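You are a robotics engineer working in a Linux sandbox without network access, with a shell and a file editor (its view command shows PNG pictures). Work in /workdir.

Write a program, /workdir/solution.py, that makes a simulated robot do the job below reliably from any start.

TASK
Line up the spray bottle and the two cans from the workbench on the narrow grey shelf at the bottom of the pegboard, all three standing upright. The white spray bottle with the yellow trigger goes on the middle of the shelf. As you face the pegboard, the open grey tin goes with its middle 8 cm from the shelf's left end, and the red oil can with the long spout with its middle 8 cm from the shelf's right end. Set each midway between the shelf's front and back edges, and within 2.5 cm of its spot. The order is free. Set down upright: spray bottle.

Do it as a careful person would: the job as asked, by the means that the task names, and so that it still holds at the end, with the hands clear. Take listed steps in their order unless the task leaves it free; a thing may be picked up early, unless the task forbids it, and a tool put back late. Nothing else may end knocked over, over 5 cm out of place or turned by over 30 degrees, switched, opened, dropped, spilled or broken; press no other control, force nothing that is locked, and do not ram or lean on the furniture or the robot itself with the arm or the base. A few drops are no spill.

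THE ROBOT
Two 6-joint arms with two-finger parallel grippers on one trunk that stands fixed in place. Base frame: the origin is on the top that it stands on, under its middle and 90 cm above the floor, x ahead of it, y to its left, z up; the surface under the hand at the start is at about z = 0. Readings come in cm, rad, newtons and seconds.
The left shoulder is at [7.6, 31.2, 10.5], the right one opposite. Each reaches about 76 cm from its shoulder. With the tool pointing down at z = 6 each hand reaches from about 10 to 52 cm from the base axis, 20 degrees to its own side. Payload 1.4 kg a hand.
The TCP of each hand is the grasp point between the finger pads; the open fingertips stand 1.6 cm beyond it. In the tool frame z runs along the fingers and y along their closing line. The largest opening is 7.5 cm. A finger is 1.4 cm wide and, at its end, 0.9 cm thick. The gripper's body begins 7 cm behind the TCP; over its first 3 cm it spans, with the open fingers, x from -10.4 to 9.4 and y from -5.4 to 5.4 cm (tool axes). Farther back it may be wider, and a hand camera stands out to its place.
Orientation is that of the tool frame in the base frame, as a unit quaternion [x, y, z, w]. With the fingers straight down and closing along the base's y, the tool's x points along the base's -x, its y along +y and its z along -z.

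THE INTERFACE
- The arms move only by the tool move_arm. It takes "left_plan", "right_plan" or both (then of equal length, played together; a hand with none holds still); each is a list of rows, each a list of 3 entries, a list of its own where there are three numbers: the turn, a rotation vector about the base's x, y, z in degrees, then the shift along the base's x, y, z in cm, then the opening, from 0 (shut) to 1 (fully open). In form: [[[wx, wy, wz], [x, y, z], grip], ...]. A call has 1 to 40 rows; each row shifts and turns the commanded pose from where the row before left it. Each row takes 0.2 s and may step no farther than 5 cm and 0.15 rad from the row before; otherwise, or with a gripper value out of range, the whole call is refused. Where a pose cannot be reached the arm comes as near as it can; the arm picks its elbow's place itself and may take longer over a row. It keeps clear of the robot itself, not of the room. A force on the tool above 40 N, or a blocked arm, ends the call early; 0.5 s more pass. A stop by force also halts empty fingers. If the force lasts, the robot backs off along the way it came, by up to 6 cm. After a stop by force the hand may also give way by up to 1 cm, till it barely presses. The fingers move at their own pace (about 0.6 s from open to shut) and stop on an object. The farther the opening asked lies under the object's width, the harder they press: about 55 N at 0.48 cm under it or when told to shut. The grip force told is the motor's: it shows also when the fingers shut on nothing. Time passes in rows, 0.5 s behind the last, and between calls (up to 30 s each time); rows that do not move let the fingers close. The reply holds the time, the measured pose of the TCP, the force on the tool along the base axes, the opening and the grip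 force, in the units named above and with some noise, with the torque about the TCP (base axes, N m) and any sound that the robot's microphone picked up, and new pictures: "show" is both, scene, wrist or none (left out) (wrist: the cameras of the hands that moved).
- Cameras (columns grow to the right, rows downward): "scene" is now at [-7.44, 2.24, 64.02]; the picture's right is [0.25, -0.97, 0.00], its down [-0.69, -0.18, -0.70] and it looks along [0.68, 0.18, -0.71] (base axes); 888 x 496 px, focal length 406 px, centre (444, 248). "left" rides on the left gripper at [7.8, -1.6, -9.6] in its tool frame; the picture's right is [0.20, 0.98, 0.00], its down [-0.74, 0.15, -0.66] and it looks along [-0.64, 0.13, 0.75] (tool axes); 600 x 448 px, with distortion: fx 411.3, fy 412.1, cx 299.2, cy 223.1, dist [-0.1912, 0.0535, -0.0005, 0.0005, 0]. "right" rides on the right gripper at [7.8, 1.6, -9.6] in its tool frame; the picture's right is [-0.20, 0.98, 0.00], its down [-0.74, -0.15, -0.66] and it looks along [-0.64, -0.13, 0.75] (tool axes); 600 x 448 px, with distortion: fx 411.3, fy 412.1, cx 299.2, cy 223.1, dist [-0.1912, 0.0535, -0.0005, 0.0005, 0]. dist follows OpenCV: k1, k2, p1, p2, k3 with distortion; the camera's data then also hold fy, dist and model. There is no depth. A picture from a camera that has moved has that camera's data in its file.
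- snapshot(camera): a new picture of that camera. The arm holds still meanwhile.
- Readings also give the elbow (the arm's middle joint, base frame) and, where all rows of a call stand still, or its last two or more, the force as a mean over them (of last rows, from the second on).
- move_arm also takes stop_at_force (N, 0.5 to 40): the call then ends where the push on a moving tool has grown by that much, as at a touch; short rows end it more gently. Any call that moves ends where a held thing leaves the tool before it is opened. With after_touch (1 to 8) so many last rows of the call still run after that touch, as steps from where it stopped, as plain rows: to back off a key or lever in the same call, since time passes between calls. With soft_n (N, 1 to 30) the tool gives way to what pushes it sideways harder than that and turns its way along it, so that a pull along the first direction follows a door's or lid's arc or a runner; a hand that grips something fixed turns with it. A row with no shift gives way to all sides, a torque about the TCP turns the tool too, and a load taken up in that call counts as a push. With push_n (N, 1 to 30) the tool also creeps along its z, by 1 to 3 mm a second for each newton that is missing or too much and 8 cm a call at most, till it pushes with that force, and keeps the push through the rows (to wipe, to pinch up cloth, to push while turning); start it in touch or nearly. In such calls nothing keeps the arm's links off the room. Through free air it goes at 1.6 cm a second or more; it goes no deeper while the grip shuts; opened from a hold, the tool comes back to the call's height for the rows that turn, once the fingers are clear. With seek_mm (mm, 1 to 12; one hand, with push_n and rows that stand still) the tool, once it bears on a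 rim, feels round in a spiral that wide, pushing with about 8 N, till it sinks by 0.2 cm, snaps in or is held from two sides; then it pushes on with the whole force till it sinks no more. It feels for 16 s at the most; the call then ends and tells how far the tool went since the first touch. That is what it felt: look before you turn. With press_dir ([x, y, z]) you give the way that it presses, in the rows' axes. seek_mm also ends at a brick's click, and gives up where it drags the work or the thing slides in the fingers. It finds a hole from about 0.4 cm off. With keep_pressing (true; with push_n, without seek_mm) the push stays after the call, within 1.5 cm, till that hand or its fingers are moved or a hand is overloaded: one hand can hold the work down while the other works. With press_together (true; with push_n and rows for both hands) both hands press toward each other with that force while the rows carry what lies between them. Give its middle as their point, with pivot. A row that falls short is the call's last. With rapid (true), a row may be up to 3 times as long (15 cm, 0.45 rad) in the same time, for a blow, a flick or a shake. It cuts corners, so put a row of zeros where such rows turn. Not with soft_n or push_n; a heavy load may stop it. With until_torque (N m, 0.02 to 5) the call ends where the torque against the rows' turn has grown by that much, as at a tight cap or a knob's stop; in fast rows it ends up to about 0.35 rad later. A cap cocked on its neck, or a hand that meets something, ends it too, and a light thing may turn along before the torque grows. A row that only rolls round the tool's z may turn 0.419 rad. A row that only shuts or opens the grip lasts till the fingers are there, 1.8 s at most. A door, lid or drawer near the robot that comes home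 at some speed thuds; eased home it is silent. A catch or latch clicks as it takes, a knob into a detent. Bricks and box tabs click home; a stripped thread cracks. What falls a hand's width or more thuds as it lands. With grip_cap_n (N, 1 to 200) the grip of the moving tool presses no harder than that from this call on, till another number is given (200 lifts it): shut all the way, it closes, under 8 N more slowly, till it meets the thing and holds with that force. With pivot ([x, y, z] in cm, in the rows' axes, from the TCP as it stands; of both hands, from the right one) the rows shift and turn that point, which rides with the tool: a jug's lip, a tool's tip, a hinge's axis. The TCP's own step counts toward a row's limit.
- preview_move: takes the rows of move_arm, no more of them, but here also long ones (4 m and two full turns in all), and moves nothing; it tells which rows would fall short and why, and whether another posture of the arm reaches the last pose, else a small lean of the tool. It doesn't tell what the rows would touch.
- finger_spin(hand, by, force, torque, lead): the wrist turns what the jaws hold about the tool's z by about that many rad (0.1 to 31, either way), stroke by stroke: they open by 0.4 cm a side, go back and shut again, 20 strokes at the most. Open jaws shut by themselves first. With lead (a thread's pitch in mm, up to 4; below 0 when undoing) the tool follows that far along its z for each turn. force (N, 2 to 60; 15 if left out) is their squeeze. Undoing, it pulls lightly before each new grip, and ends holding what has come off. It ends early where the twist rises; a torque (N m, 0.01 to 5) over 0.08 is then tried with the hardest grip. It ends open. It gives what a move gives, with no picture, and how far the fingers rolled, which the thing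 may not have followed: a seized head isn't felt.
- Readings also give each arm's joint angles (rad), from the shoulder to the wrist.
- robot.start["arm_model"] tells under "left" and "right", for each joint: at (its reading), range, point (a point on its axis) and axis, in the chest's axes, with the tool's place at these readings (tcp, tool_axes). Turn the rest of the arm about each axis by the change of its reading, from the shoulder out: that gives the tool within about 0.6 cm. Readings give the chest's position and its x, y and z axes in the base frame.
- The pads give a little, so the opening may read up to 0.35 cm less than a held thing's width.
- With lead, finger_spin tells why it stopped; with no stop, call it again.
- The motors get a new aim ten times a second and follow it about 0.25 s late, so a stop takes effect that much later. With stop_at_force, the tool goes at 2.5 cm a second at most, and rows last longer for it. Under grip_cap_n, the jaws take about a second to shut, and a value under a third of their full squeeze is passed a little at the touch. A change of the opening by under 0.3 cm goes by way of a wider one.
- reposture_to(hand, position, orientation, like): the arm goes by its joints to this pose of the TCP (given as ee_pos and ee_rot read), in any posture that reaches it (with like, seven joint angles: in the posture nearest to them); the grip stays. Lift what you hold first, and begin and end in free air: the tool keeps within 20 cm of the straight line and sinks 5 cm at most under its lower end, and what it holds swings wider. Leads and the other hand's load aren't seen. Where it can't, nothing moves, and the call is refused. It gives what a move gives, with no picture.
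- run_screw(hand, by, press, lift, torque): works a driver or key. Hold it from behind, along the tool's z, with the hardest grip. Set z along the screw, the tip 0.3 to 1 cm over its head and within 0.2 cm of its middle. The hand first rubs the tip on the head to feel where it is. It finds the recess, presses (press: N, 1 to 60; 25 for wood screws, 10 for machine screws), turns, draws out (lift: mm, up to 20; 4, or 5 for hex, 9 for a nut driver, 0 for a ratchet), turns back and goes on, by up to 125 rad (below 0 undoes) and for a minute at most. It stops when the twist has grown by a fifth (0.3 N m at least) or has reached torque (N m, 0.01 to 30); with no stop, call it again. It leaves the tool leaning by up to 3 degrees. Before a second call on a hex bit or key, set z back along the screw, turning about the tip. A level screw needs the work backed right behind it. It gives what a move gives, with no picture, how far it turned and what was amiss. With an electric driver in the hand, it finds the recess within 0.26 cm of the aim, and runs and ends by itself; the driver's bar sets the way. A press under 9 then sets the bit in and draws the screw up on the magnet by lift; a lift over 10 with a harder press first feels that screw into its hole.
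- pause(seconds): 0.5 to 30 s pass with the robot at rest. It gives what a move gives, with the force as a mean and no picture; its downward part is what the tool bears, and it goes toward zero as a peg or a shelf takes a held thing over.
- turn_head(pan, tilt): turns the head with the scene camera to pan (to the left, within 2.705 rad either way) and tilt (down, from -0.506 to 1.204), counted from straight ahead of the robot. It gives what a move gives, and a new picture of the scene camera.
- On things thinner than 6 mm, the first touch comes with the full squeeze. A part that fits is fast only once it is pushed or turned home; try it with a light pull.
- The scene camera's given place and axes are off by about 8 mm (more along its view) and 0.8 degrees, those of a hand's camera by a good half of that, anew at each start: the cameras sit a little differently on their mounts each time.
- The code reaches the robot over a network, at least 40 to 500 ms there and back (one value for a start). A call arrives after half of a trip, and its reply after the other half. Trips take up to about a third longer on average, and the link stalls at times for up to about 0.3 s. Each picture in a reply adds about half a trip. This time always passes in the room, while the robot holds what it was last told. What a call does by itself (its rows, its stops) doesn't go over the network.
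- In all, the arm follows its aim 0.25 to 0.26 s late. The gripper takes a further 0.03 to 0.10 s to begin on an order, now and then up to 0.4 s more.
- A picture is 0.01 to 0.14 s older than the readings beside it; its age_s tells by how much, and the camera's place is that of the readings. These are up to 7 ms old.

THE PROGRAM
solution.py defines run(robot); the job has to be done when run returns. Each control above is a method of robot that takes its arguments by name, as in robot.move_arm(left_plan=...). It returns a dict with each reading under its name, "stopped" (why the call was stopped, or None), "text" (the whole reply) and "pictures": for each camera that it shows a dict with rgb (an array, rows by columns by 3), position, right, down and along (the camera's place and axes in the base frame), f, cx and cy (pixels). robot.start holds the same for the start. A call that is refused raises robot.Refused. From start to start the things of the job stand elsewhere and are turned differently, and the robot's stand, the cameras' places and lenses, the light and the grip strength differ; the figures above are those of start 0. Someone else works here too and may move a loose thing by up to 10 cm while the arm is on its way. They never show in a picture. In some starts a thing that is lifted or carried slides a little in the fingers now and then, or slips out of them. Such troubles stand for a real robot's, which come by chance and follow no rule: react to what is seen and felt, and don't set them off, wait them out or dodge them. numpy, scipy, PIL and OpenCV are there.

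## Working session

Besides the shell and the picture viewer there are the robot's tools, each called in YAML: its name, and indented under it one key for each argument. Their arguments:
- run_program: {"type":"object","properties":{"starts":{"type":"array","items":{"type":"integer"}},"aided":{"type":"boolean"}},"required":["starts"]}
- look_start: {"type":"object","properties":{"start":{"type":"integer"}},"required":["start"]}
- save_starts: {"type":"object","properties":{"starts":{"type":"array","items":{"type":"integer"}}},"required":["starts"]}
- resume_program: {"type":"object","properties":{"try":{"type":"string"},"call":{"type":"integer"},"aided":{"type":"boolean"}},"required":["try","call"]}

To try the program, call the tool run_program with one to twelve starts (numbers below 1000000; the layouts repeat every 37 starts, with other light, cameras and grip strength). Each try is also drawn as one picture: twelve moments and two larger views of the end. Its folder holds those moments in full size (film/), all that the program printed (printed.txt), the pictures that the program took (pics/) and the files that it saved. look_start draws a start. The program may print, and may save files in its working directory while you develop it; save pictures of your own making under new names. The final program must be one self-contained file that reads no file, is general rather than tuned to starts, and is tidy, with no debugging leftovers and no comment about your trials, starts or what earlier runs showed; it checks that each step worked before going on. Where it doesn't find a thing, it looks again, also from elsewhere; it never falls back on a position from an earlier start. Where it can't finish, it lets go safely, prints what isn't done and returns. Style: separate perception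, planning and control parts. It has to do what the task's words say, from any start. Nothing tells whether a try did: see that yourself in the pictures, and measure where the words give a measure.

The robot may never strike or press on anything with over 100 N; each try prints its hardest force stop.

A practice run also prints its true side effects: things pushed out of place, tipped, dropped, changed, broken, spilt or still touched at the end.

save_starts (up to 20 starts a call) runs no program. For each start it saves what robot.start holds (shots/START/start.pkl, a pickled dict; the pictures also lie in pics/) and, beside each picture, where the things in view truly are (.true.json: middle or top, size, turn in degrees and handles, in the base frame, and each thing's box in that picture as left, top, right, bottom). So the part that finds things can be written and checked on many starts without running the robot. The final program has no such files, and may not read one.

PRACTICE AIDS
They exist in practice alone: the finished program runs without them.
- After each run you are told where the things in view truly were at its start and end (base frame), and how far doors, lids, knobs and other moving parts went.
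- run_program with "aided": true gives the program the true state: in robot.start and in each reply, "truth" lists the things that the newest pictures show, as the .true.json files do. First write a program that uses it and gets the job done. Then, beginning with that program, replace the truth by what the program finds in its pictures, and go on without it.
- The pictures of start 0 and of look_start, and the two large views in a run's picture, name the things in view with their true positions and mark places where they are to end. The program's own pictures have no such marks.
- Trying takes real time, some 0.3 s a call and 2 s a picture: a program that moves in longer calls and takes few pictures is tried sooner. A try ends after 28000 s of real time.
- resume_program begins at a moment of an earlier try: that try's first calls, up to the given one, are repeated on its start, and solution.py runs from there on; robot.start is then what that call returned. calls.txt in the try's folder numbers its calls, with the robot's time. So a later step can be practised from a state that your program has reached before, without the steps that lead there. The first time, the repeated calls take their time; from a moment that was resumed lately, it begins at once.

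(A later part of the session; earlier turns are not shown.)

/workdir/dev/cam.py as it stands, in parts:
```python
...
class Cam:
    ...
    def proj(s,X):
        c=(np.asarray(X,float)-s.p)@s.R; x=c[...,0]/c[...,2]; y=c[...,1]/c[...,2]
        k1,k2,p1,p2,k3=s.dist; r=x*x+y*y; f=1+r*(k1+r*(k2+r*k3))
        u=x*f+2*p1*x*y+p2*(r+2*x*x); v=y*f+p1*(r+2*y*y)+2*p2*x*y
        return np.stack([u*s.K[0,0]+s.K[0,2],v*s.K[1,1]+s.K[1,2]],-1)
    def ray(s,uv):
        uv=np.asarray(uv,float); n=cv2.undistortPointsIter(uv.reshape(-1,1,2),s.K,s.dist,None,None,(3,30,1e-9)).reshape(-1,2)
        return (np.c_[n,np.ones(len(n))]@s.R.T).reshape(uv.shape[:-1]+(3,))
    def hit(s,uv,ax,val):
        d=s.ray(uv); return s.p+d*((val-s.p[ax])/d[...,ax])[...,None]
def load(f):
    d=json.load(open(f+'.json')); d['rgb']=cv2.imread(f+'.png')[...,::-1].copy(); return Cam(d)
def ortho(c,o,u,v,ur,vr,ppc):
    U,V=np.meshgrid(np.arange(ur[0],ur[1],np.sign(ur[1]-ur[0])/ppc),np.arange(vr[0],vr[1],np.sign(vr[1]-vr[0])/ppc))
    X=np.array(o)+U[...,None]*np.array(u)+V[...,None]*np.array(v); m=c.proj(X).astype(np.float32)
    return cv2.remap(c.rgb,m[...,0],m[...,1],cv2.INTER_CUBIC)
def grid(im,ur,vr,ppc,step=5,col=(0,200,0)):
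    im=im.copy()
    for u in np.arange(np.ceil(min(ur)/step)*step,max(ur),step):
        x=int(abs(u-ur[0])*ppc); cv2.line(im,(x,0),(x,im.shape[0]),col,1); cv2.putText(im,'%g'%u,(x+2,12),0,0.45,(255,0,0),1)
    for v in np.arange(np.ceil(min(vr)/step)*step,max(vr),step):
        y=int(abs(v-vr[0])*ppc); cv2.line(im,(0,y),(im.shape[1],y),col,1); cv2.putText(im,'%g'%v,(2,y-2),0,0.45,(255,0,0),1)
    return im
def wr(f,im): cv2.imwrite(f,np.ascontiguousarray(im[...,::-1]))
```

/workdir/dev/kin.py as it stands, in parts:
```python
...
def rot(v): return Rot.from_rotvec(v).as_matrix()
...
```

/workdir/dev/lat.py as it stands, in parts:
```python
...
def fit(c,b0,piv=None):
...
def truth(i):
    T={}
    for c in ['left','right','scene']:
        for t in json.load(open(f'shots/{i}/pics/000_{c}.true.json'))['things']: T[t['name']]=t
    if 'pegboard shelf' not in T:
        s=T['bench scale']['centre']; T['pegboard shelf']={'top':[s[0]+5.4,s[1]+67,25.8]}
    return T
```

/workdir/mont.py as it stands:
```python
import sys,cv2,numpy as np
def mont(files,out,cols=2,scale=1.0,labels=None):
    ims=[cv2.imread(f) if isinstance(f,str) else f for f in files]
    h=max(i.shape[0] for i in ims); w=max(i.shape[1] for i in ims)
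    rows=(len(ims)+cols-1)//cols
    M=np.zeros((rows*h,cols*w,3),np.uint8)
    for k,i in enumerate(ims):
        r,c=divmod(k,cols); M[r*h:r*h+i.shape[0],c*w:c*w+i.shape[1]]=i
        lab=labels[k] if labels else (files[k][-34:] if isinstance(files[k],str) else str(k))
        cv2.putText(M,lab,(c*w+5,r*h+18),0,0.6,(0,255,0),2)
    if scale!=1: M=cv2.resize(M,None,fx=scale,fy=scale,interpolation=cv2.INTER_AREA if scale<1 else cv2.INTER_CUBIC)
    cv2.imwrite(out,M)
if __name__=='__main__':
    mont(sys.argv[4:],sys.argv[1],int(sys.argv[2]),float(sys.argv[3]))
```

View /workdir/v/a.png

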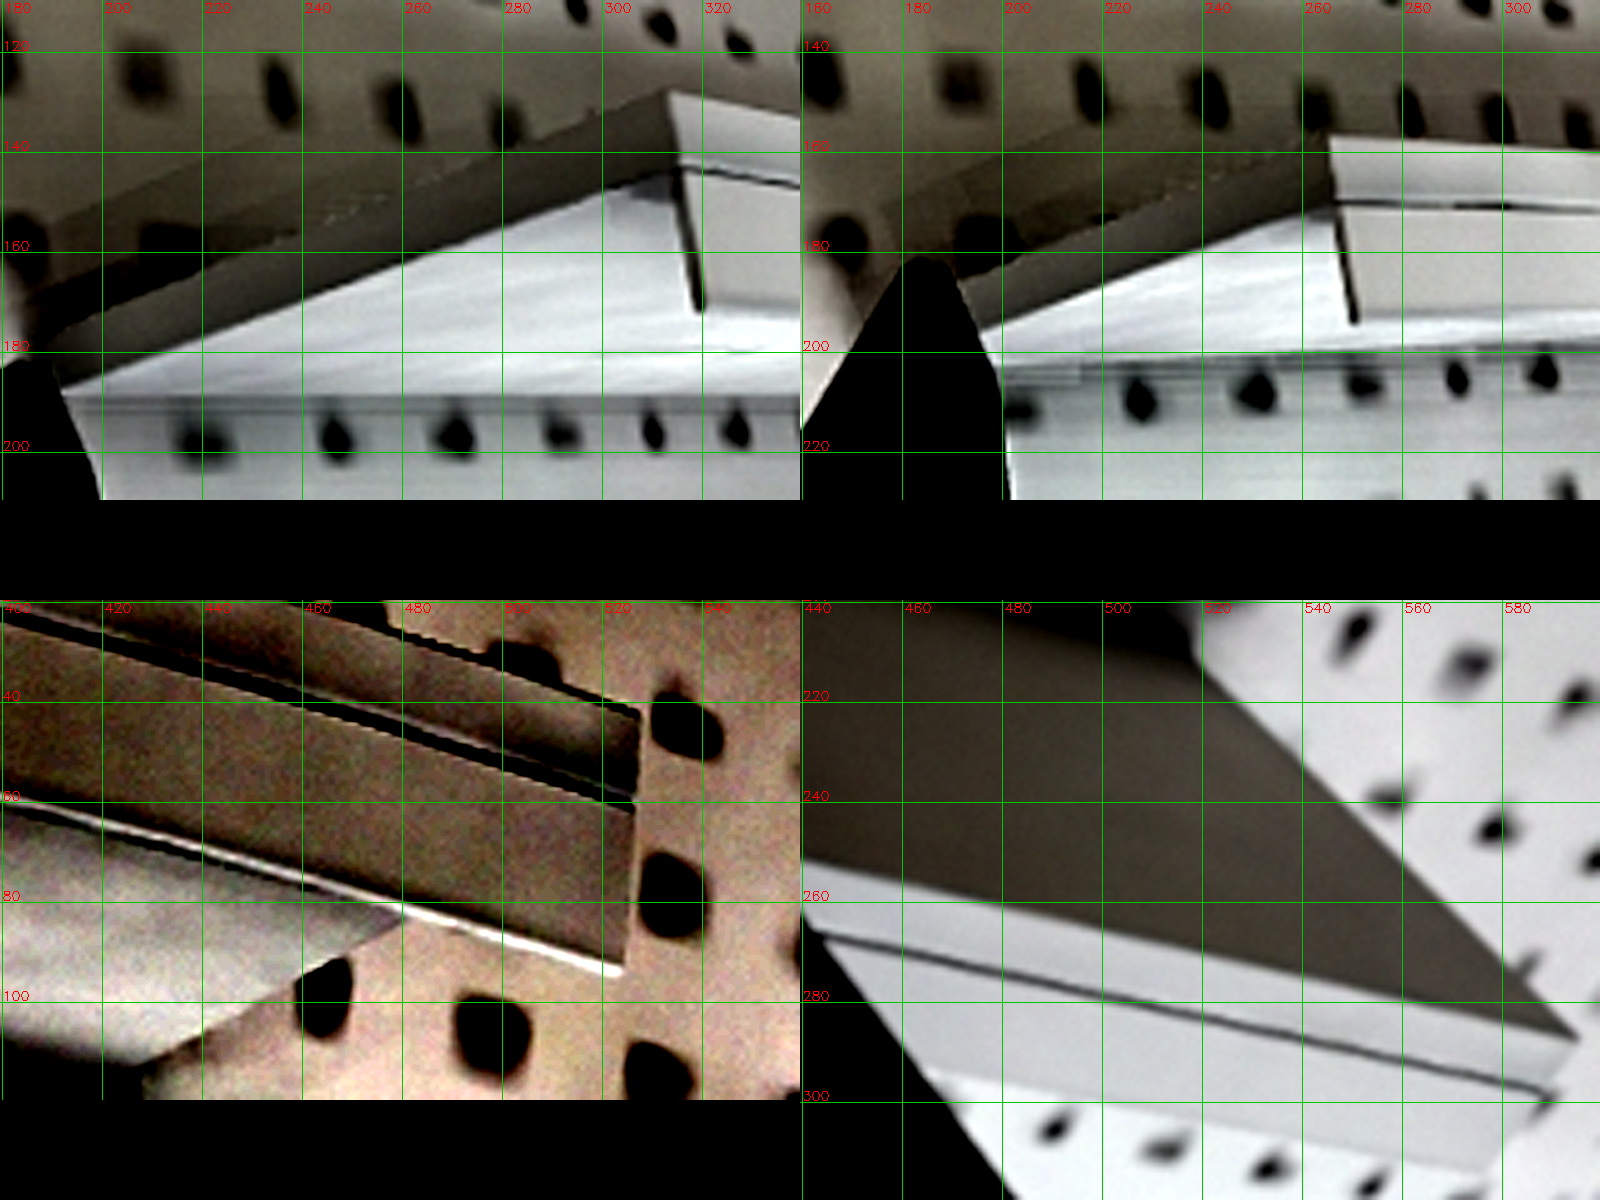

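```bash
cd /workdir; cat > dev/t4.py <<'E'
import sys; sys.path.insert(0,'dev'); sys.path.insert(0,'.')
from lat import *
from mont import mont
np.set_printoptions(suppress=True,precision=2,linewidth=200)
C=pickle.load(open('v/C.pkl','rb'))
O={0:np.array([52.7,27,0]),3:np.array([52.7,22,0])}
def tri(*obs):
    A=np.zeros((3,3));b=np.zeros(3)
    for k,uv in obs:
        c=C[k][1]; d=c.ray(np.array(uv,float)); d/=np.linalg.norm(d); M=np.eye(3)-np.outer(d,d); A+=M; b+=M@(c.p-O[k[0]])
    X=np.linalg.solve(A,b); return X,[round(float(np.linalg.norm(C[k][1].proj(X+O[k[0]])-uv)),1) for k,uv in obs]
if __name__=='__main__':
    a,b,c,d=(3,'snap23','right'),(3,'snap22','right'),(3,'snap24','left'),(0,'l3','left')
    print(tri((a,(313.5,128)),(b,(265.5,157))),tri((a,(315.5,143)),(b,(267,170))),tri((a,(320.5,171.5)),(b,(271,194.5))))
    print(tri((c,(527.5,42)),(d,(595.5,287))),tri((c,(527,61)),(d,(591,298.5))),tri((c,(524.5,94.5)),(d,(577,315))))
    print(C[a][1].hit(np.array([192,188.]),0,52.7)-O[3],C[c][1].hit(np.array([427,112.]),0,52.7)-O[3],C[d][1].hit(np.array([518.5,212.]),0,52.7)-O[0])
    ims=[]
    for k,y in ((a,22+1.1-5*2.54),((3,'snap18','right'),22+1.1+4*2.54),((3,'snap20','right'),22+1.1+4*2.54)):
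        ims.append(grid(ortho(C[k][1],[0,y,0],[1,0,0],[0,0,1],(42,54),(50,40),40),(42,54),(50,40),40,1))
    k=(0,'h','scene')
    c=load('runs/003_start0/pics/008_scene'); f=fit(c,np.array([52.7,28.1,26.4])); print(f[1])
    ur,vr=(45,-45),(80,12)
    wr('v/b.png',grid(ortho(f[0],[52.7,27,0],[0,1,0],[0,0,1],ur,vr,16),ur,vr,16))
    mont([i[...,::-1].copy() for i in ims],'v/a.png',3,labels=['']*3)
E
python3 dev/t4.py
```

```text
(array([ -9.81, -24.13,  25.05]), [0.1, 0.1]) (array([ -9.79, -24.17,  25.79]), [0.2, 0.1]) (array([ -9.79, -24.18,  27.16]), [0.2, 0.2])
(array([-11.69,  21.91,  26.56]), [13.5, 8.5]) (array([-11.78,  21.94,  27.23]), [11.6, 7.2]) (array([-11.79,  21.88,  28.39]), [13.5, 8.0])
[  0.   -23.94  25.7 ] [ 0.   24.14 25.42] [ 0.   24.   27.64]
[-0.    0.   -0.01 -1.34 -0.66 -0.29]
```

View /workdir/v/a.png

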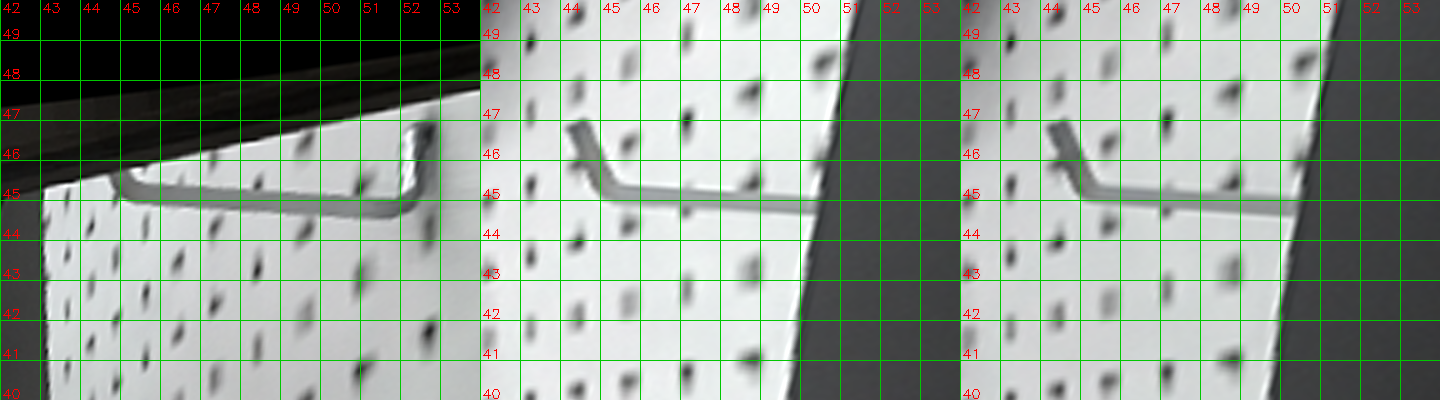

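View /workdir/v/b.png

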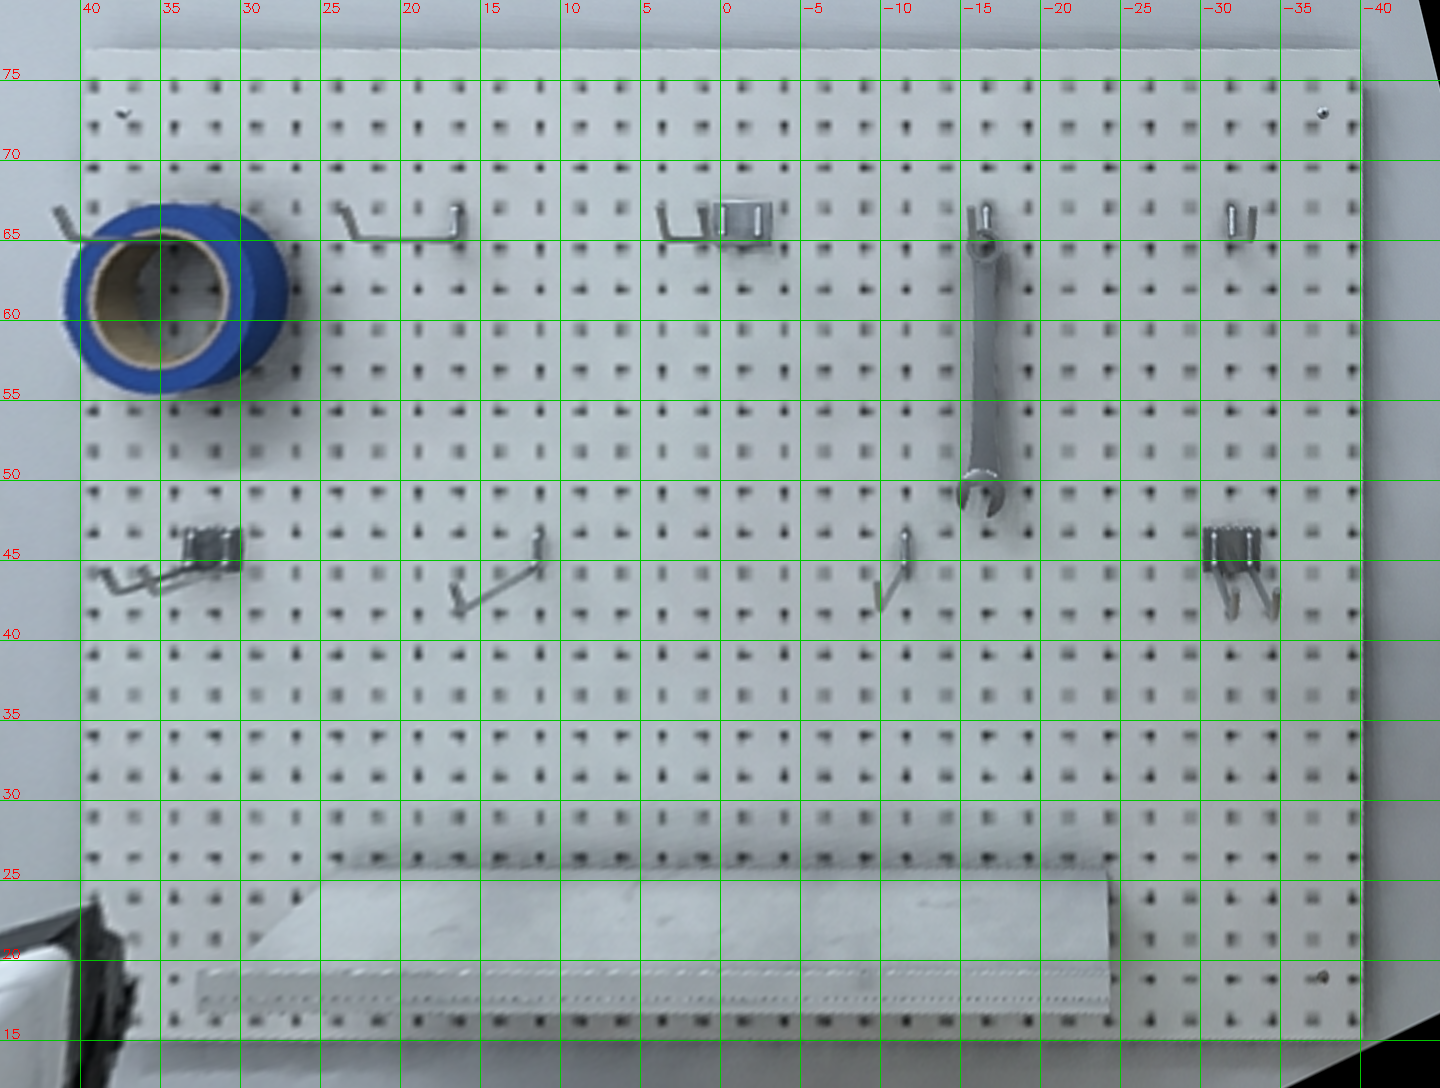

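```bash
cd /workdir; cat > dev/t5.py <<'E'
import sys; sys.path.insert(0,'dev'); sys.path.insert(0,'.')
from t4 import *
def side(k,o,u=None,ur=(-6,6),vr=(24,-1),ppc=36):
    c=C[k][1] or C[k][0]
    if u is None: d=np.array(o)-c.p; u=np.array([d[1],-d[0],0]); u/=np.linalg.norm(u)
    return grid(ortho(c,o,u,[0,0,1],ur,vr,ppc),ur,vr,ppc,1,(0,120,0))[...,::-1].copy()
if __name__=='__main__':
    mont([side((3,s,'right'),[22.6,15.9,0],[1,0,0]) for s in('snap5','snap6','snap7','snap8')],'v/a.png',4,labels=['']*4)
    mont([side((3,s,'right'),[36.3,-8.9,0],vr=(14,-1),ppc=48) for s in('snap1','snap2')]+[side((0,'r4','right'),[33.8,-3,0],[1,0,0],vr=(24,9),ppc=48)],'v/b.png',3,labels=['']*3)
E
python3 dev/t5.py
```

```text
(no output)
```

View /workdir/v/a.png

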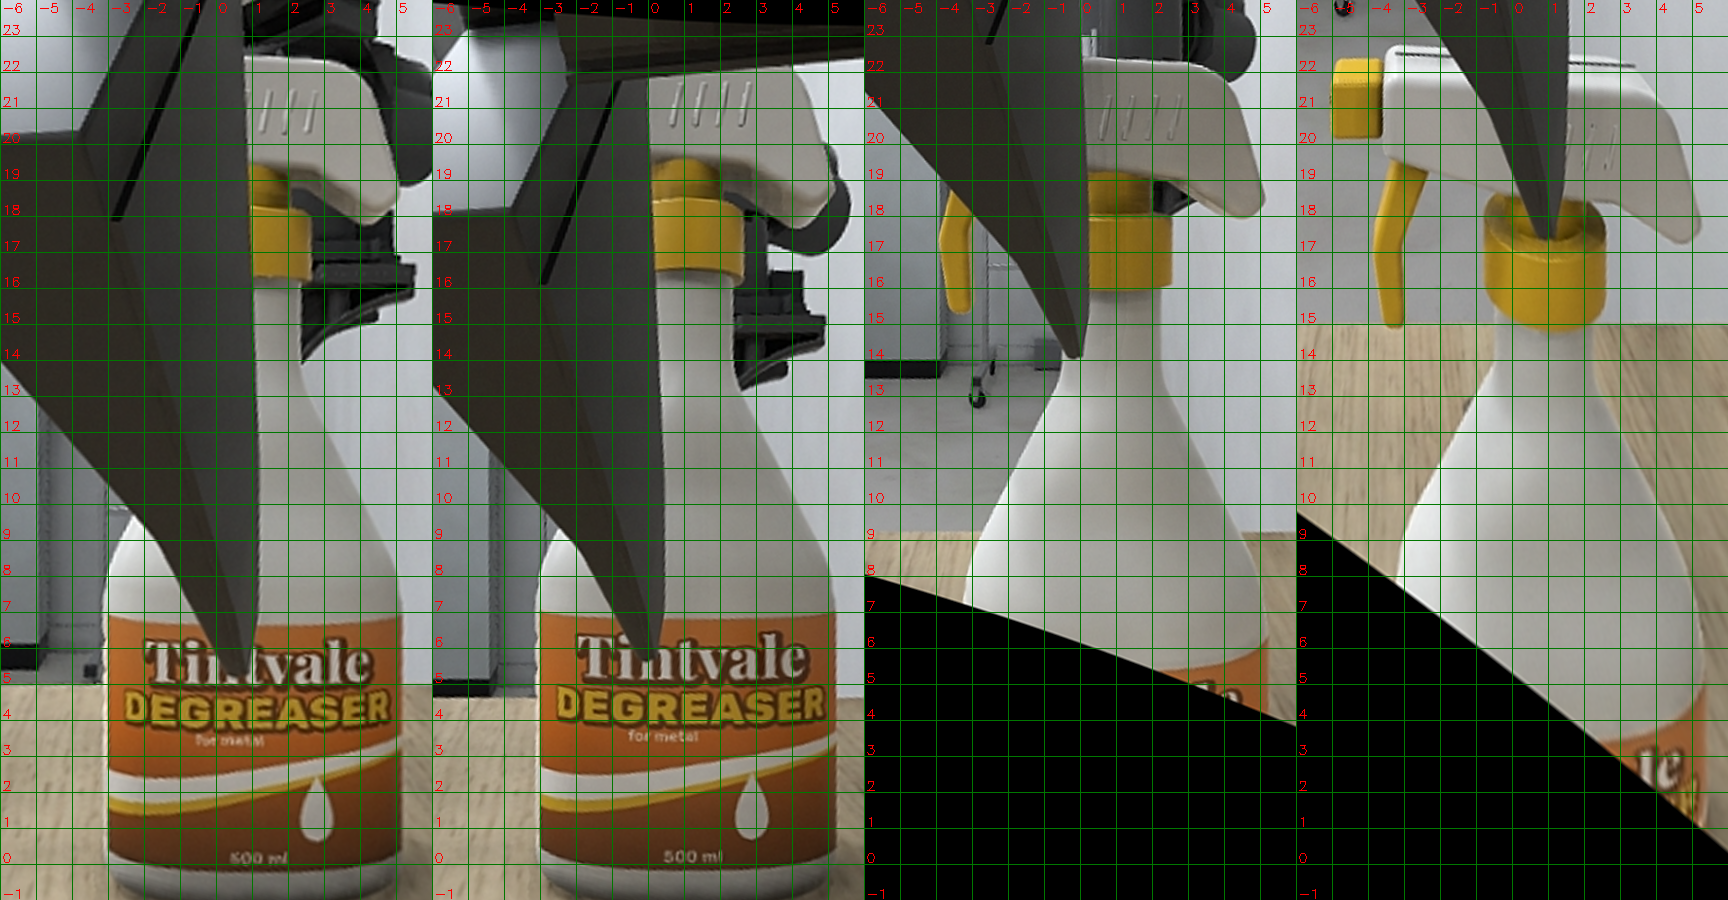

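View /workdir/v/b.png

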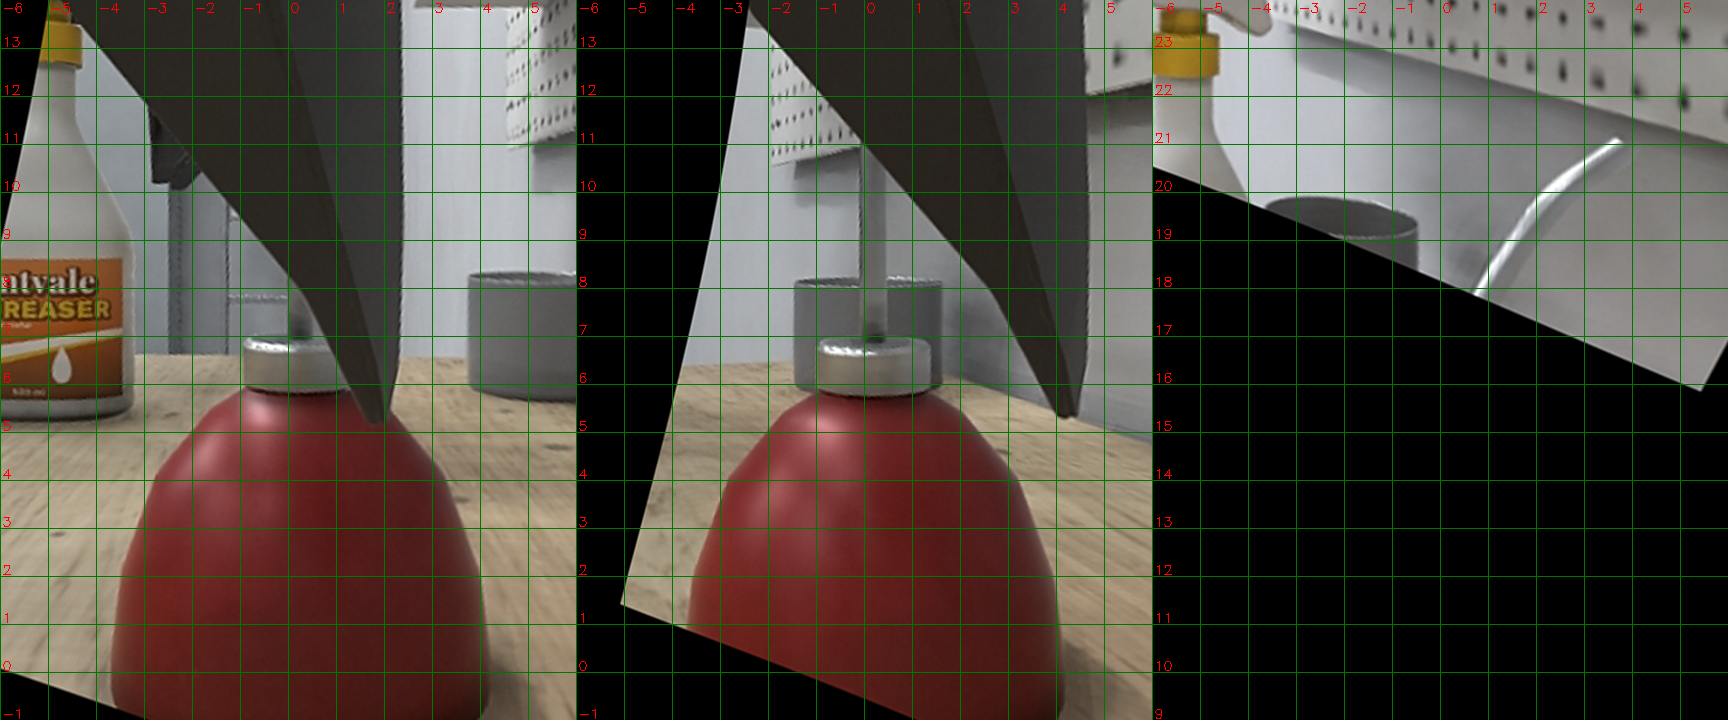

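```bash
cd /workdir; cat > dev/t6.py <<'E'
import sys; sys.path.insert(0,'dev'); sys.path.insert(0,'.')
from t4 import *
def tv(k,plane,off,ur=(3,-27),vr=(-16,12),ppc=28,fixed=True,err=(0.3,0.9,2.1)):
    c=C[k][1]; L=C[k][2]; p=np.array(L['left_ee_pos'])+[0.15,-0.2,-0.28]; R=Rot.from_quat(L['left_ee_rot']).as_matrix()@rot(np.radians(err))
    u=R[:,2]; v=R[:,0] if plane=='x' else R[:,1]; n=R[:,1] if plane=='x' else R[:,0]
    im=ortho(c,p+off*n,u,v,ur,vr,ppc); im=(255*(im/255.)**0.5).astype(np.uint8)
    return grid(im,ur,vr,ppc,2,(0,120,0))[...,::-1].copy()
mont([tv((3,'snap15','right'),'x',-4.2),tv((3,'snap16','right'),'x',0),tv((3,'snap18','right'),'y',-4.4,vr=(-14,14)),tv((3,'snap20','right'),'y',0,vr=(-14,14))],'v/a.png',2,labels=['']*4)
c=load('runs/003_start0/pics/007_right'); 
L=C[(0,'r4','right')][2]; p=np.array(L['left_ee_pos']); R=Rot.from_quat(L['left_ee_rot']).as_matrix()
c=C[(0,'r4','right')][1]; c.p[2]-=2.54; d=np.array([np.cos(.63),np.sin(.63),0])
ur,vr=(-10,45),(50,-2)
im=ortho(c,[6,30,0],d,[0,0,1],ur,vr,20);im=(255*(im/255.)**0.6).astype(np.uint8); wr('v/b.png',grid(im,ur,vr,20,2,(0,120,0)))
E
python3 dev/t6.py
```

```text
(no output)
```

View /workdir/v/a.png

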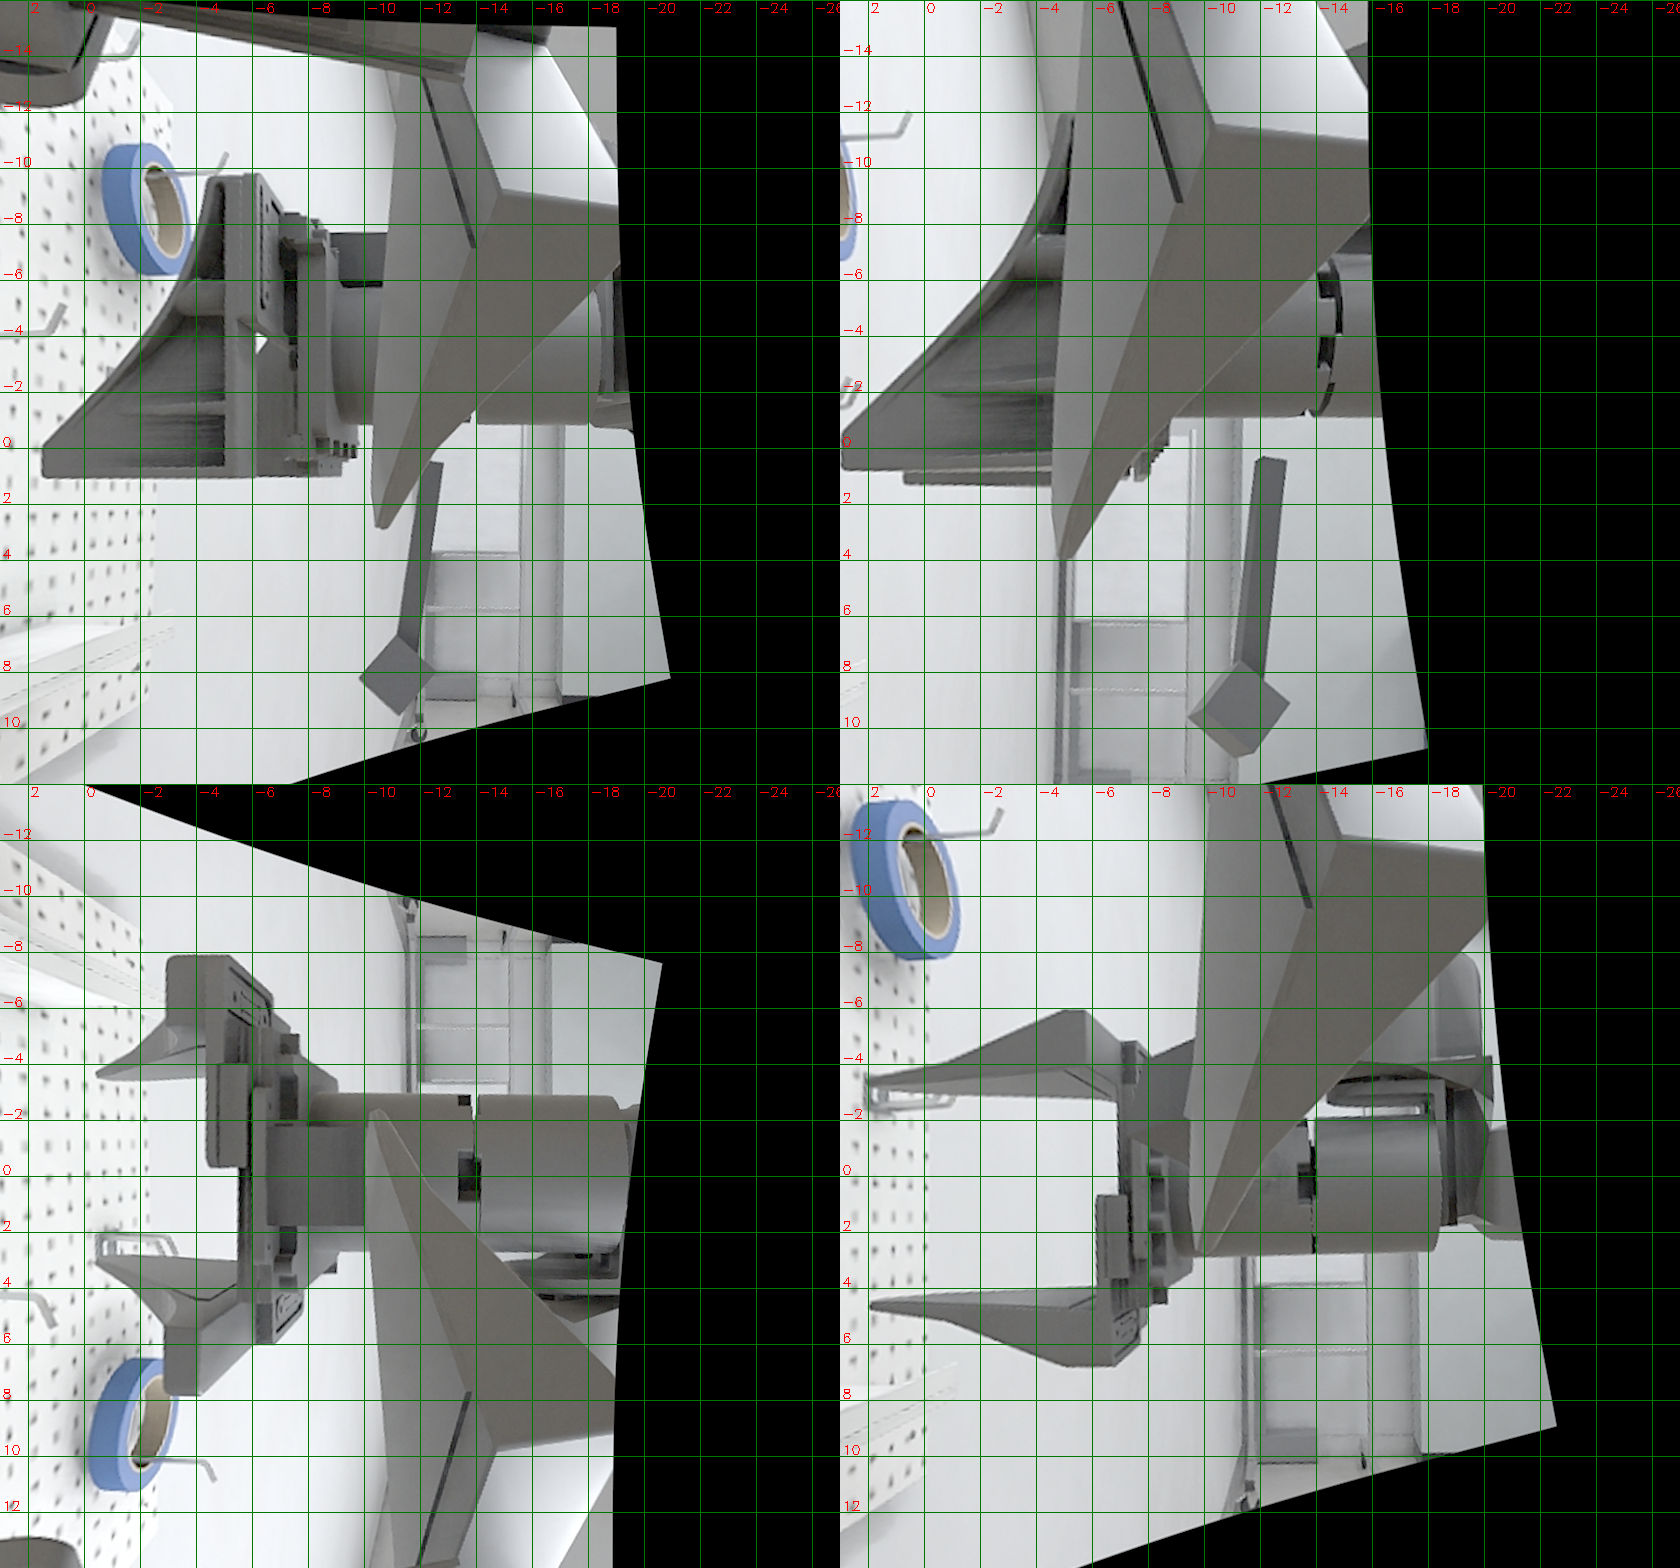

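View /workdir/v/b.png

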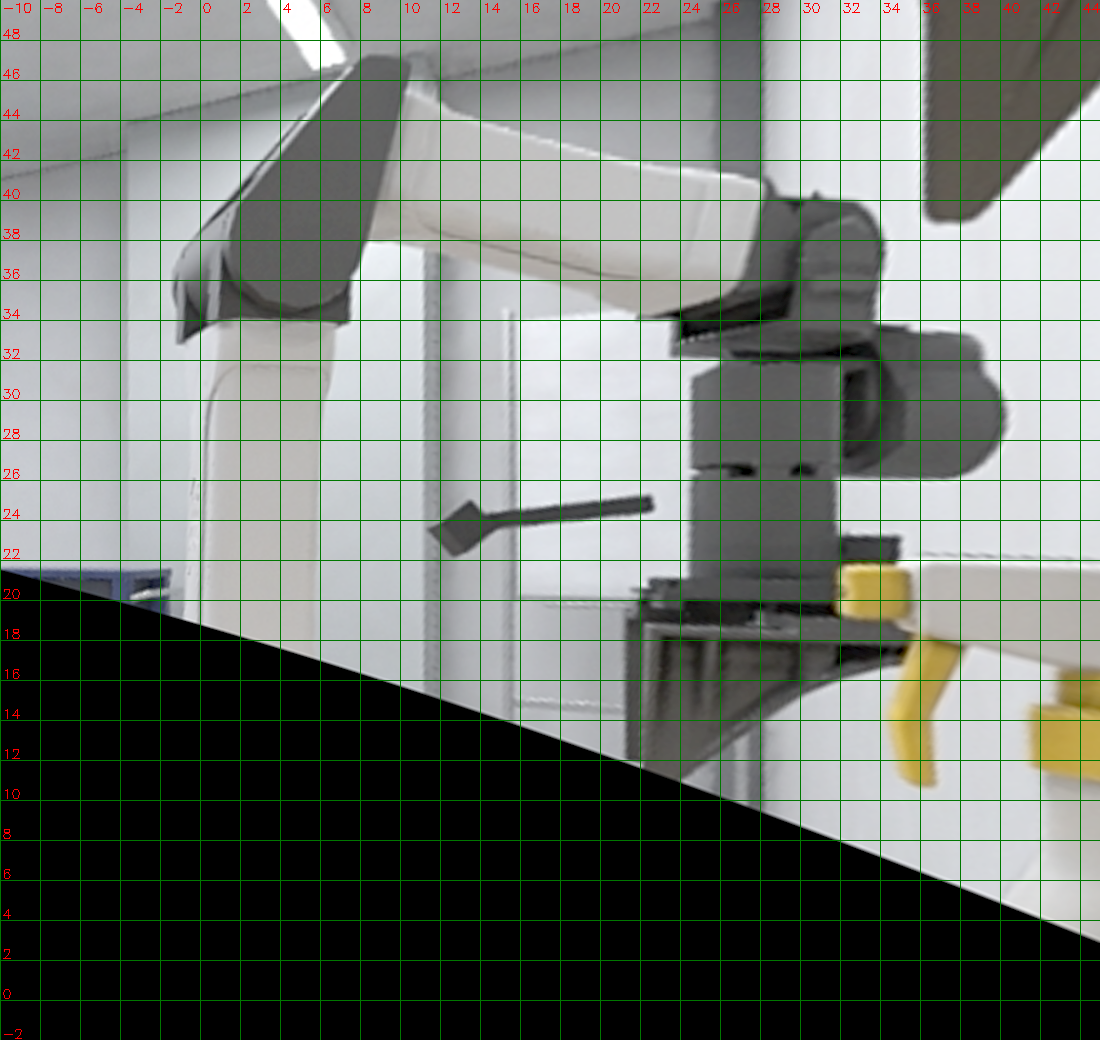

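```bash
cd /workdir; cat > dev/t7.py <<'E'
import sys; sys.path.insert(0,'dev'); sys.path.insert(0,'.')
from lat import *
from mont import mont
ims=[];L=[]
for i in (2,5,7,11,13,14,15,16,18,19,20,21,23,24,25,26,29,31,32,34,35,36,22,27):
    c=load(f'shots/{i}/pics/000_scene'); T=truth(i); u,v=c.proj(np.mean([T[n]['centre'] for n in('nut tin','oil can','degreaser spray bottle')],0)).astype(int)
    v=min(v,396); ims.append(cv2.resize(c.rgb[v-110:v+100,u-150:u+150,::-1],None,fx=1.3,fy=1.3,interpolation=cv2.INTER_CUBIC)); L.append(str(i))
mont(ims,'v/a.png',4,labels=L)
E
python3 dev/t7.py
```

```text
(no output)
```

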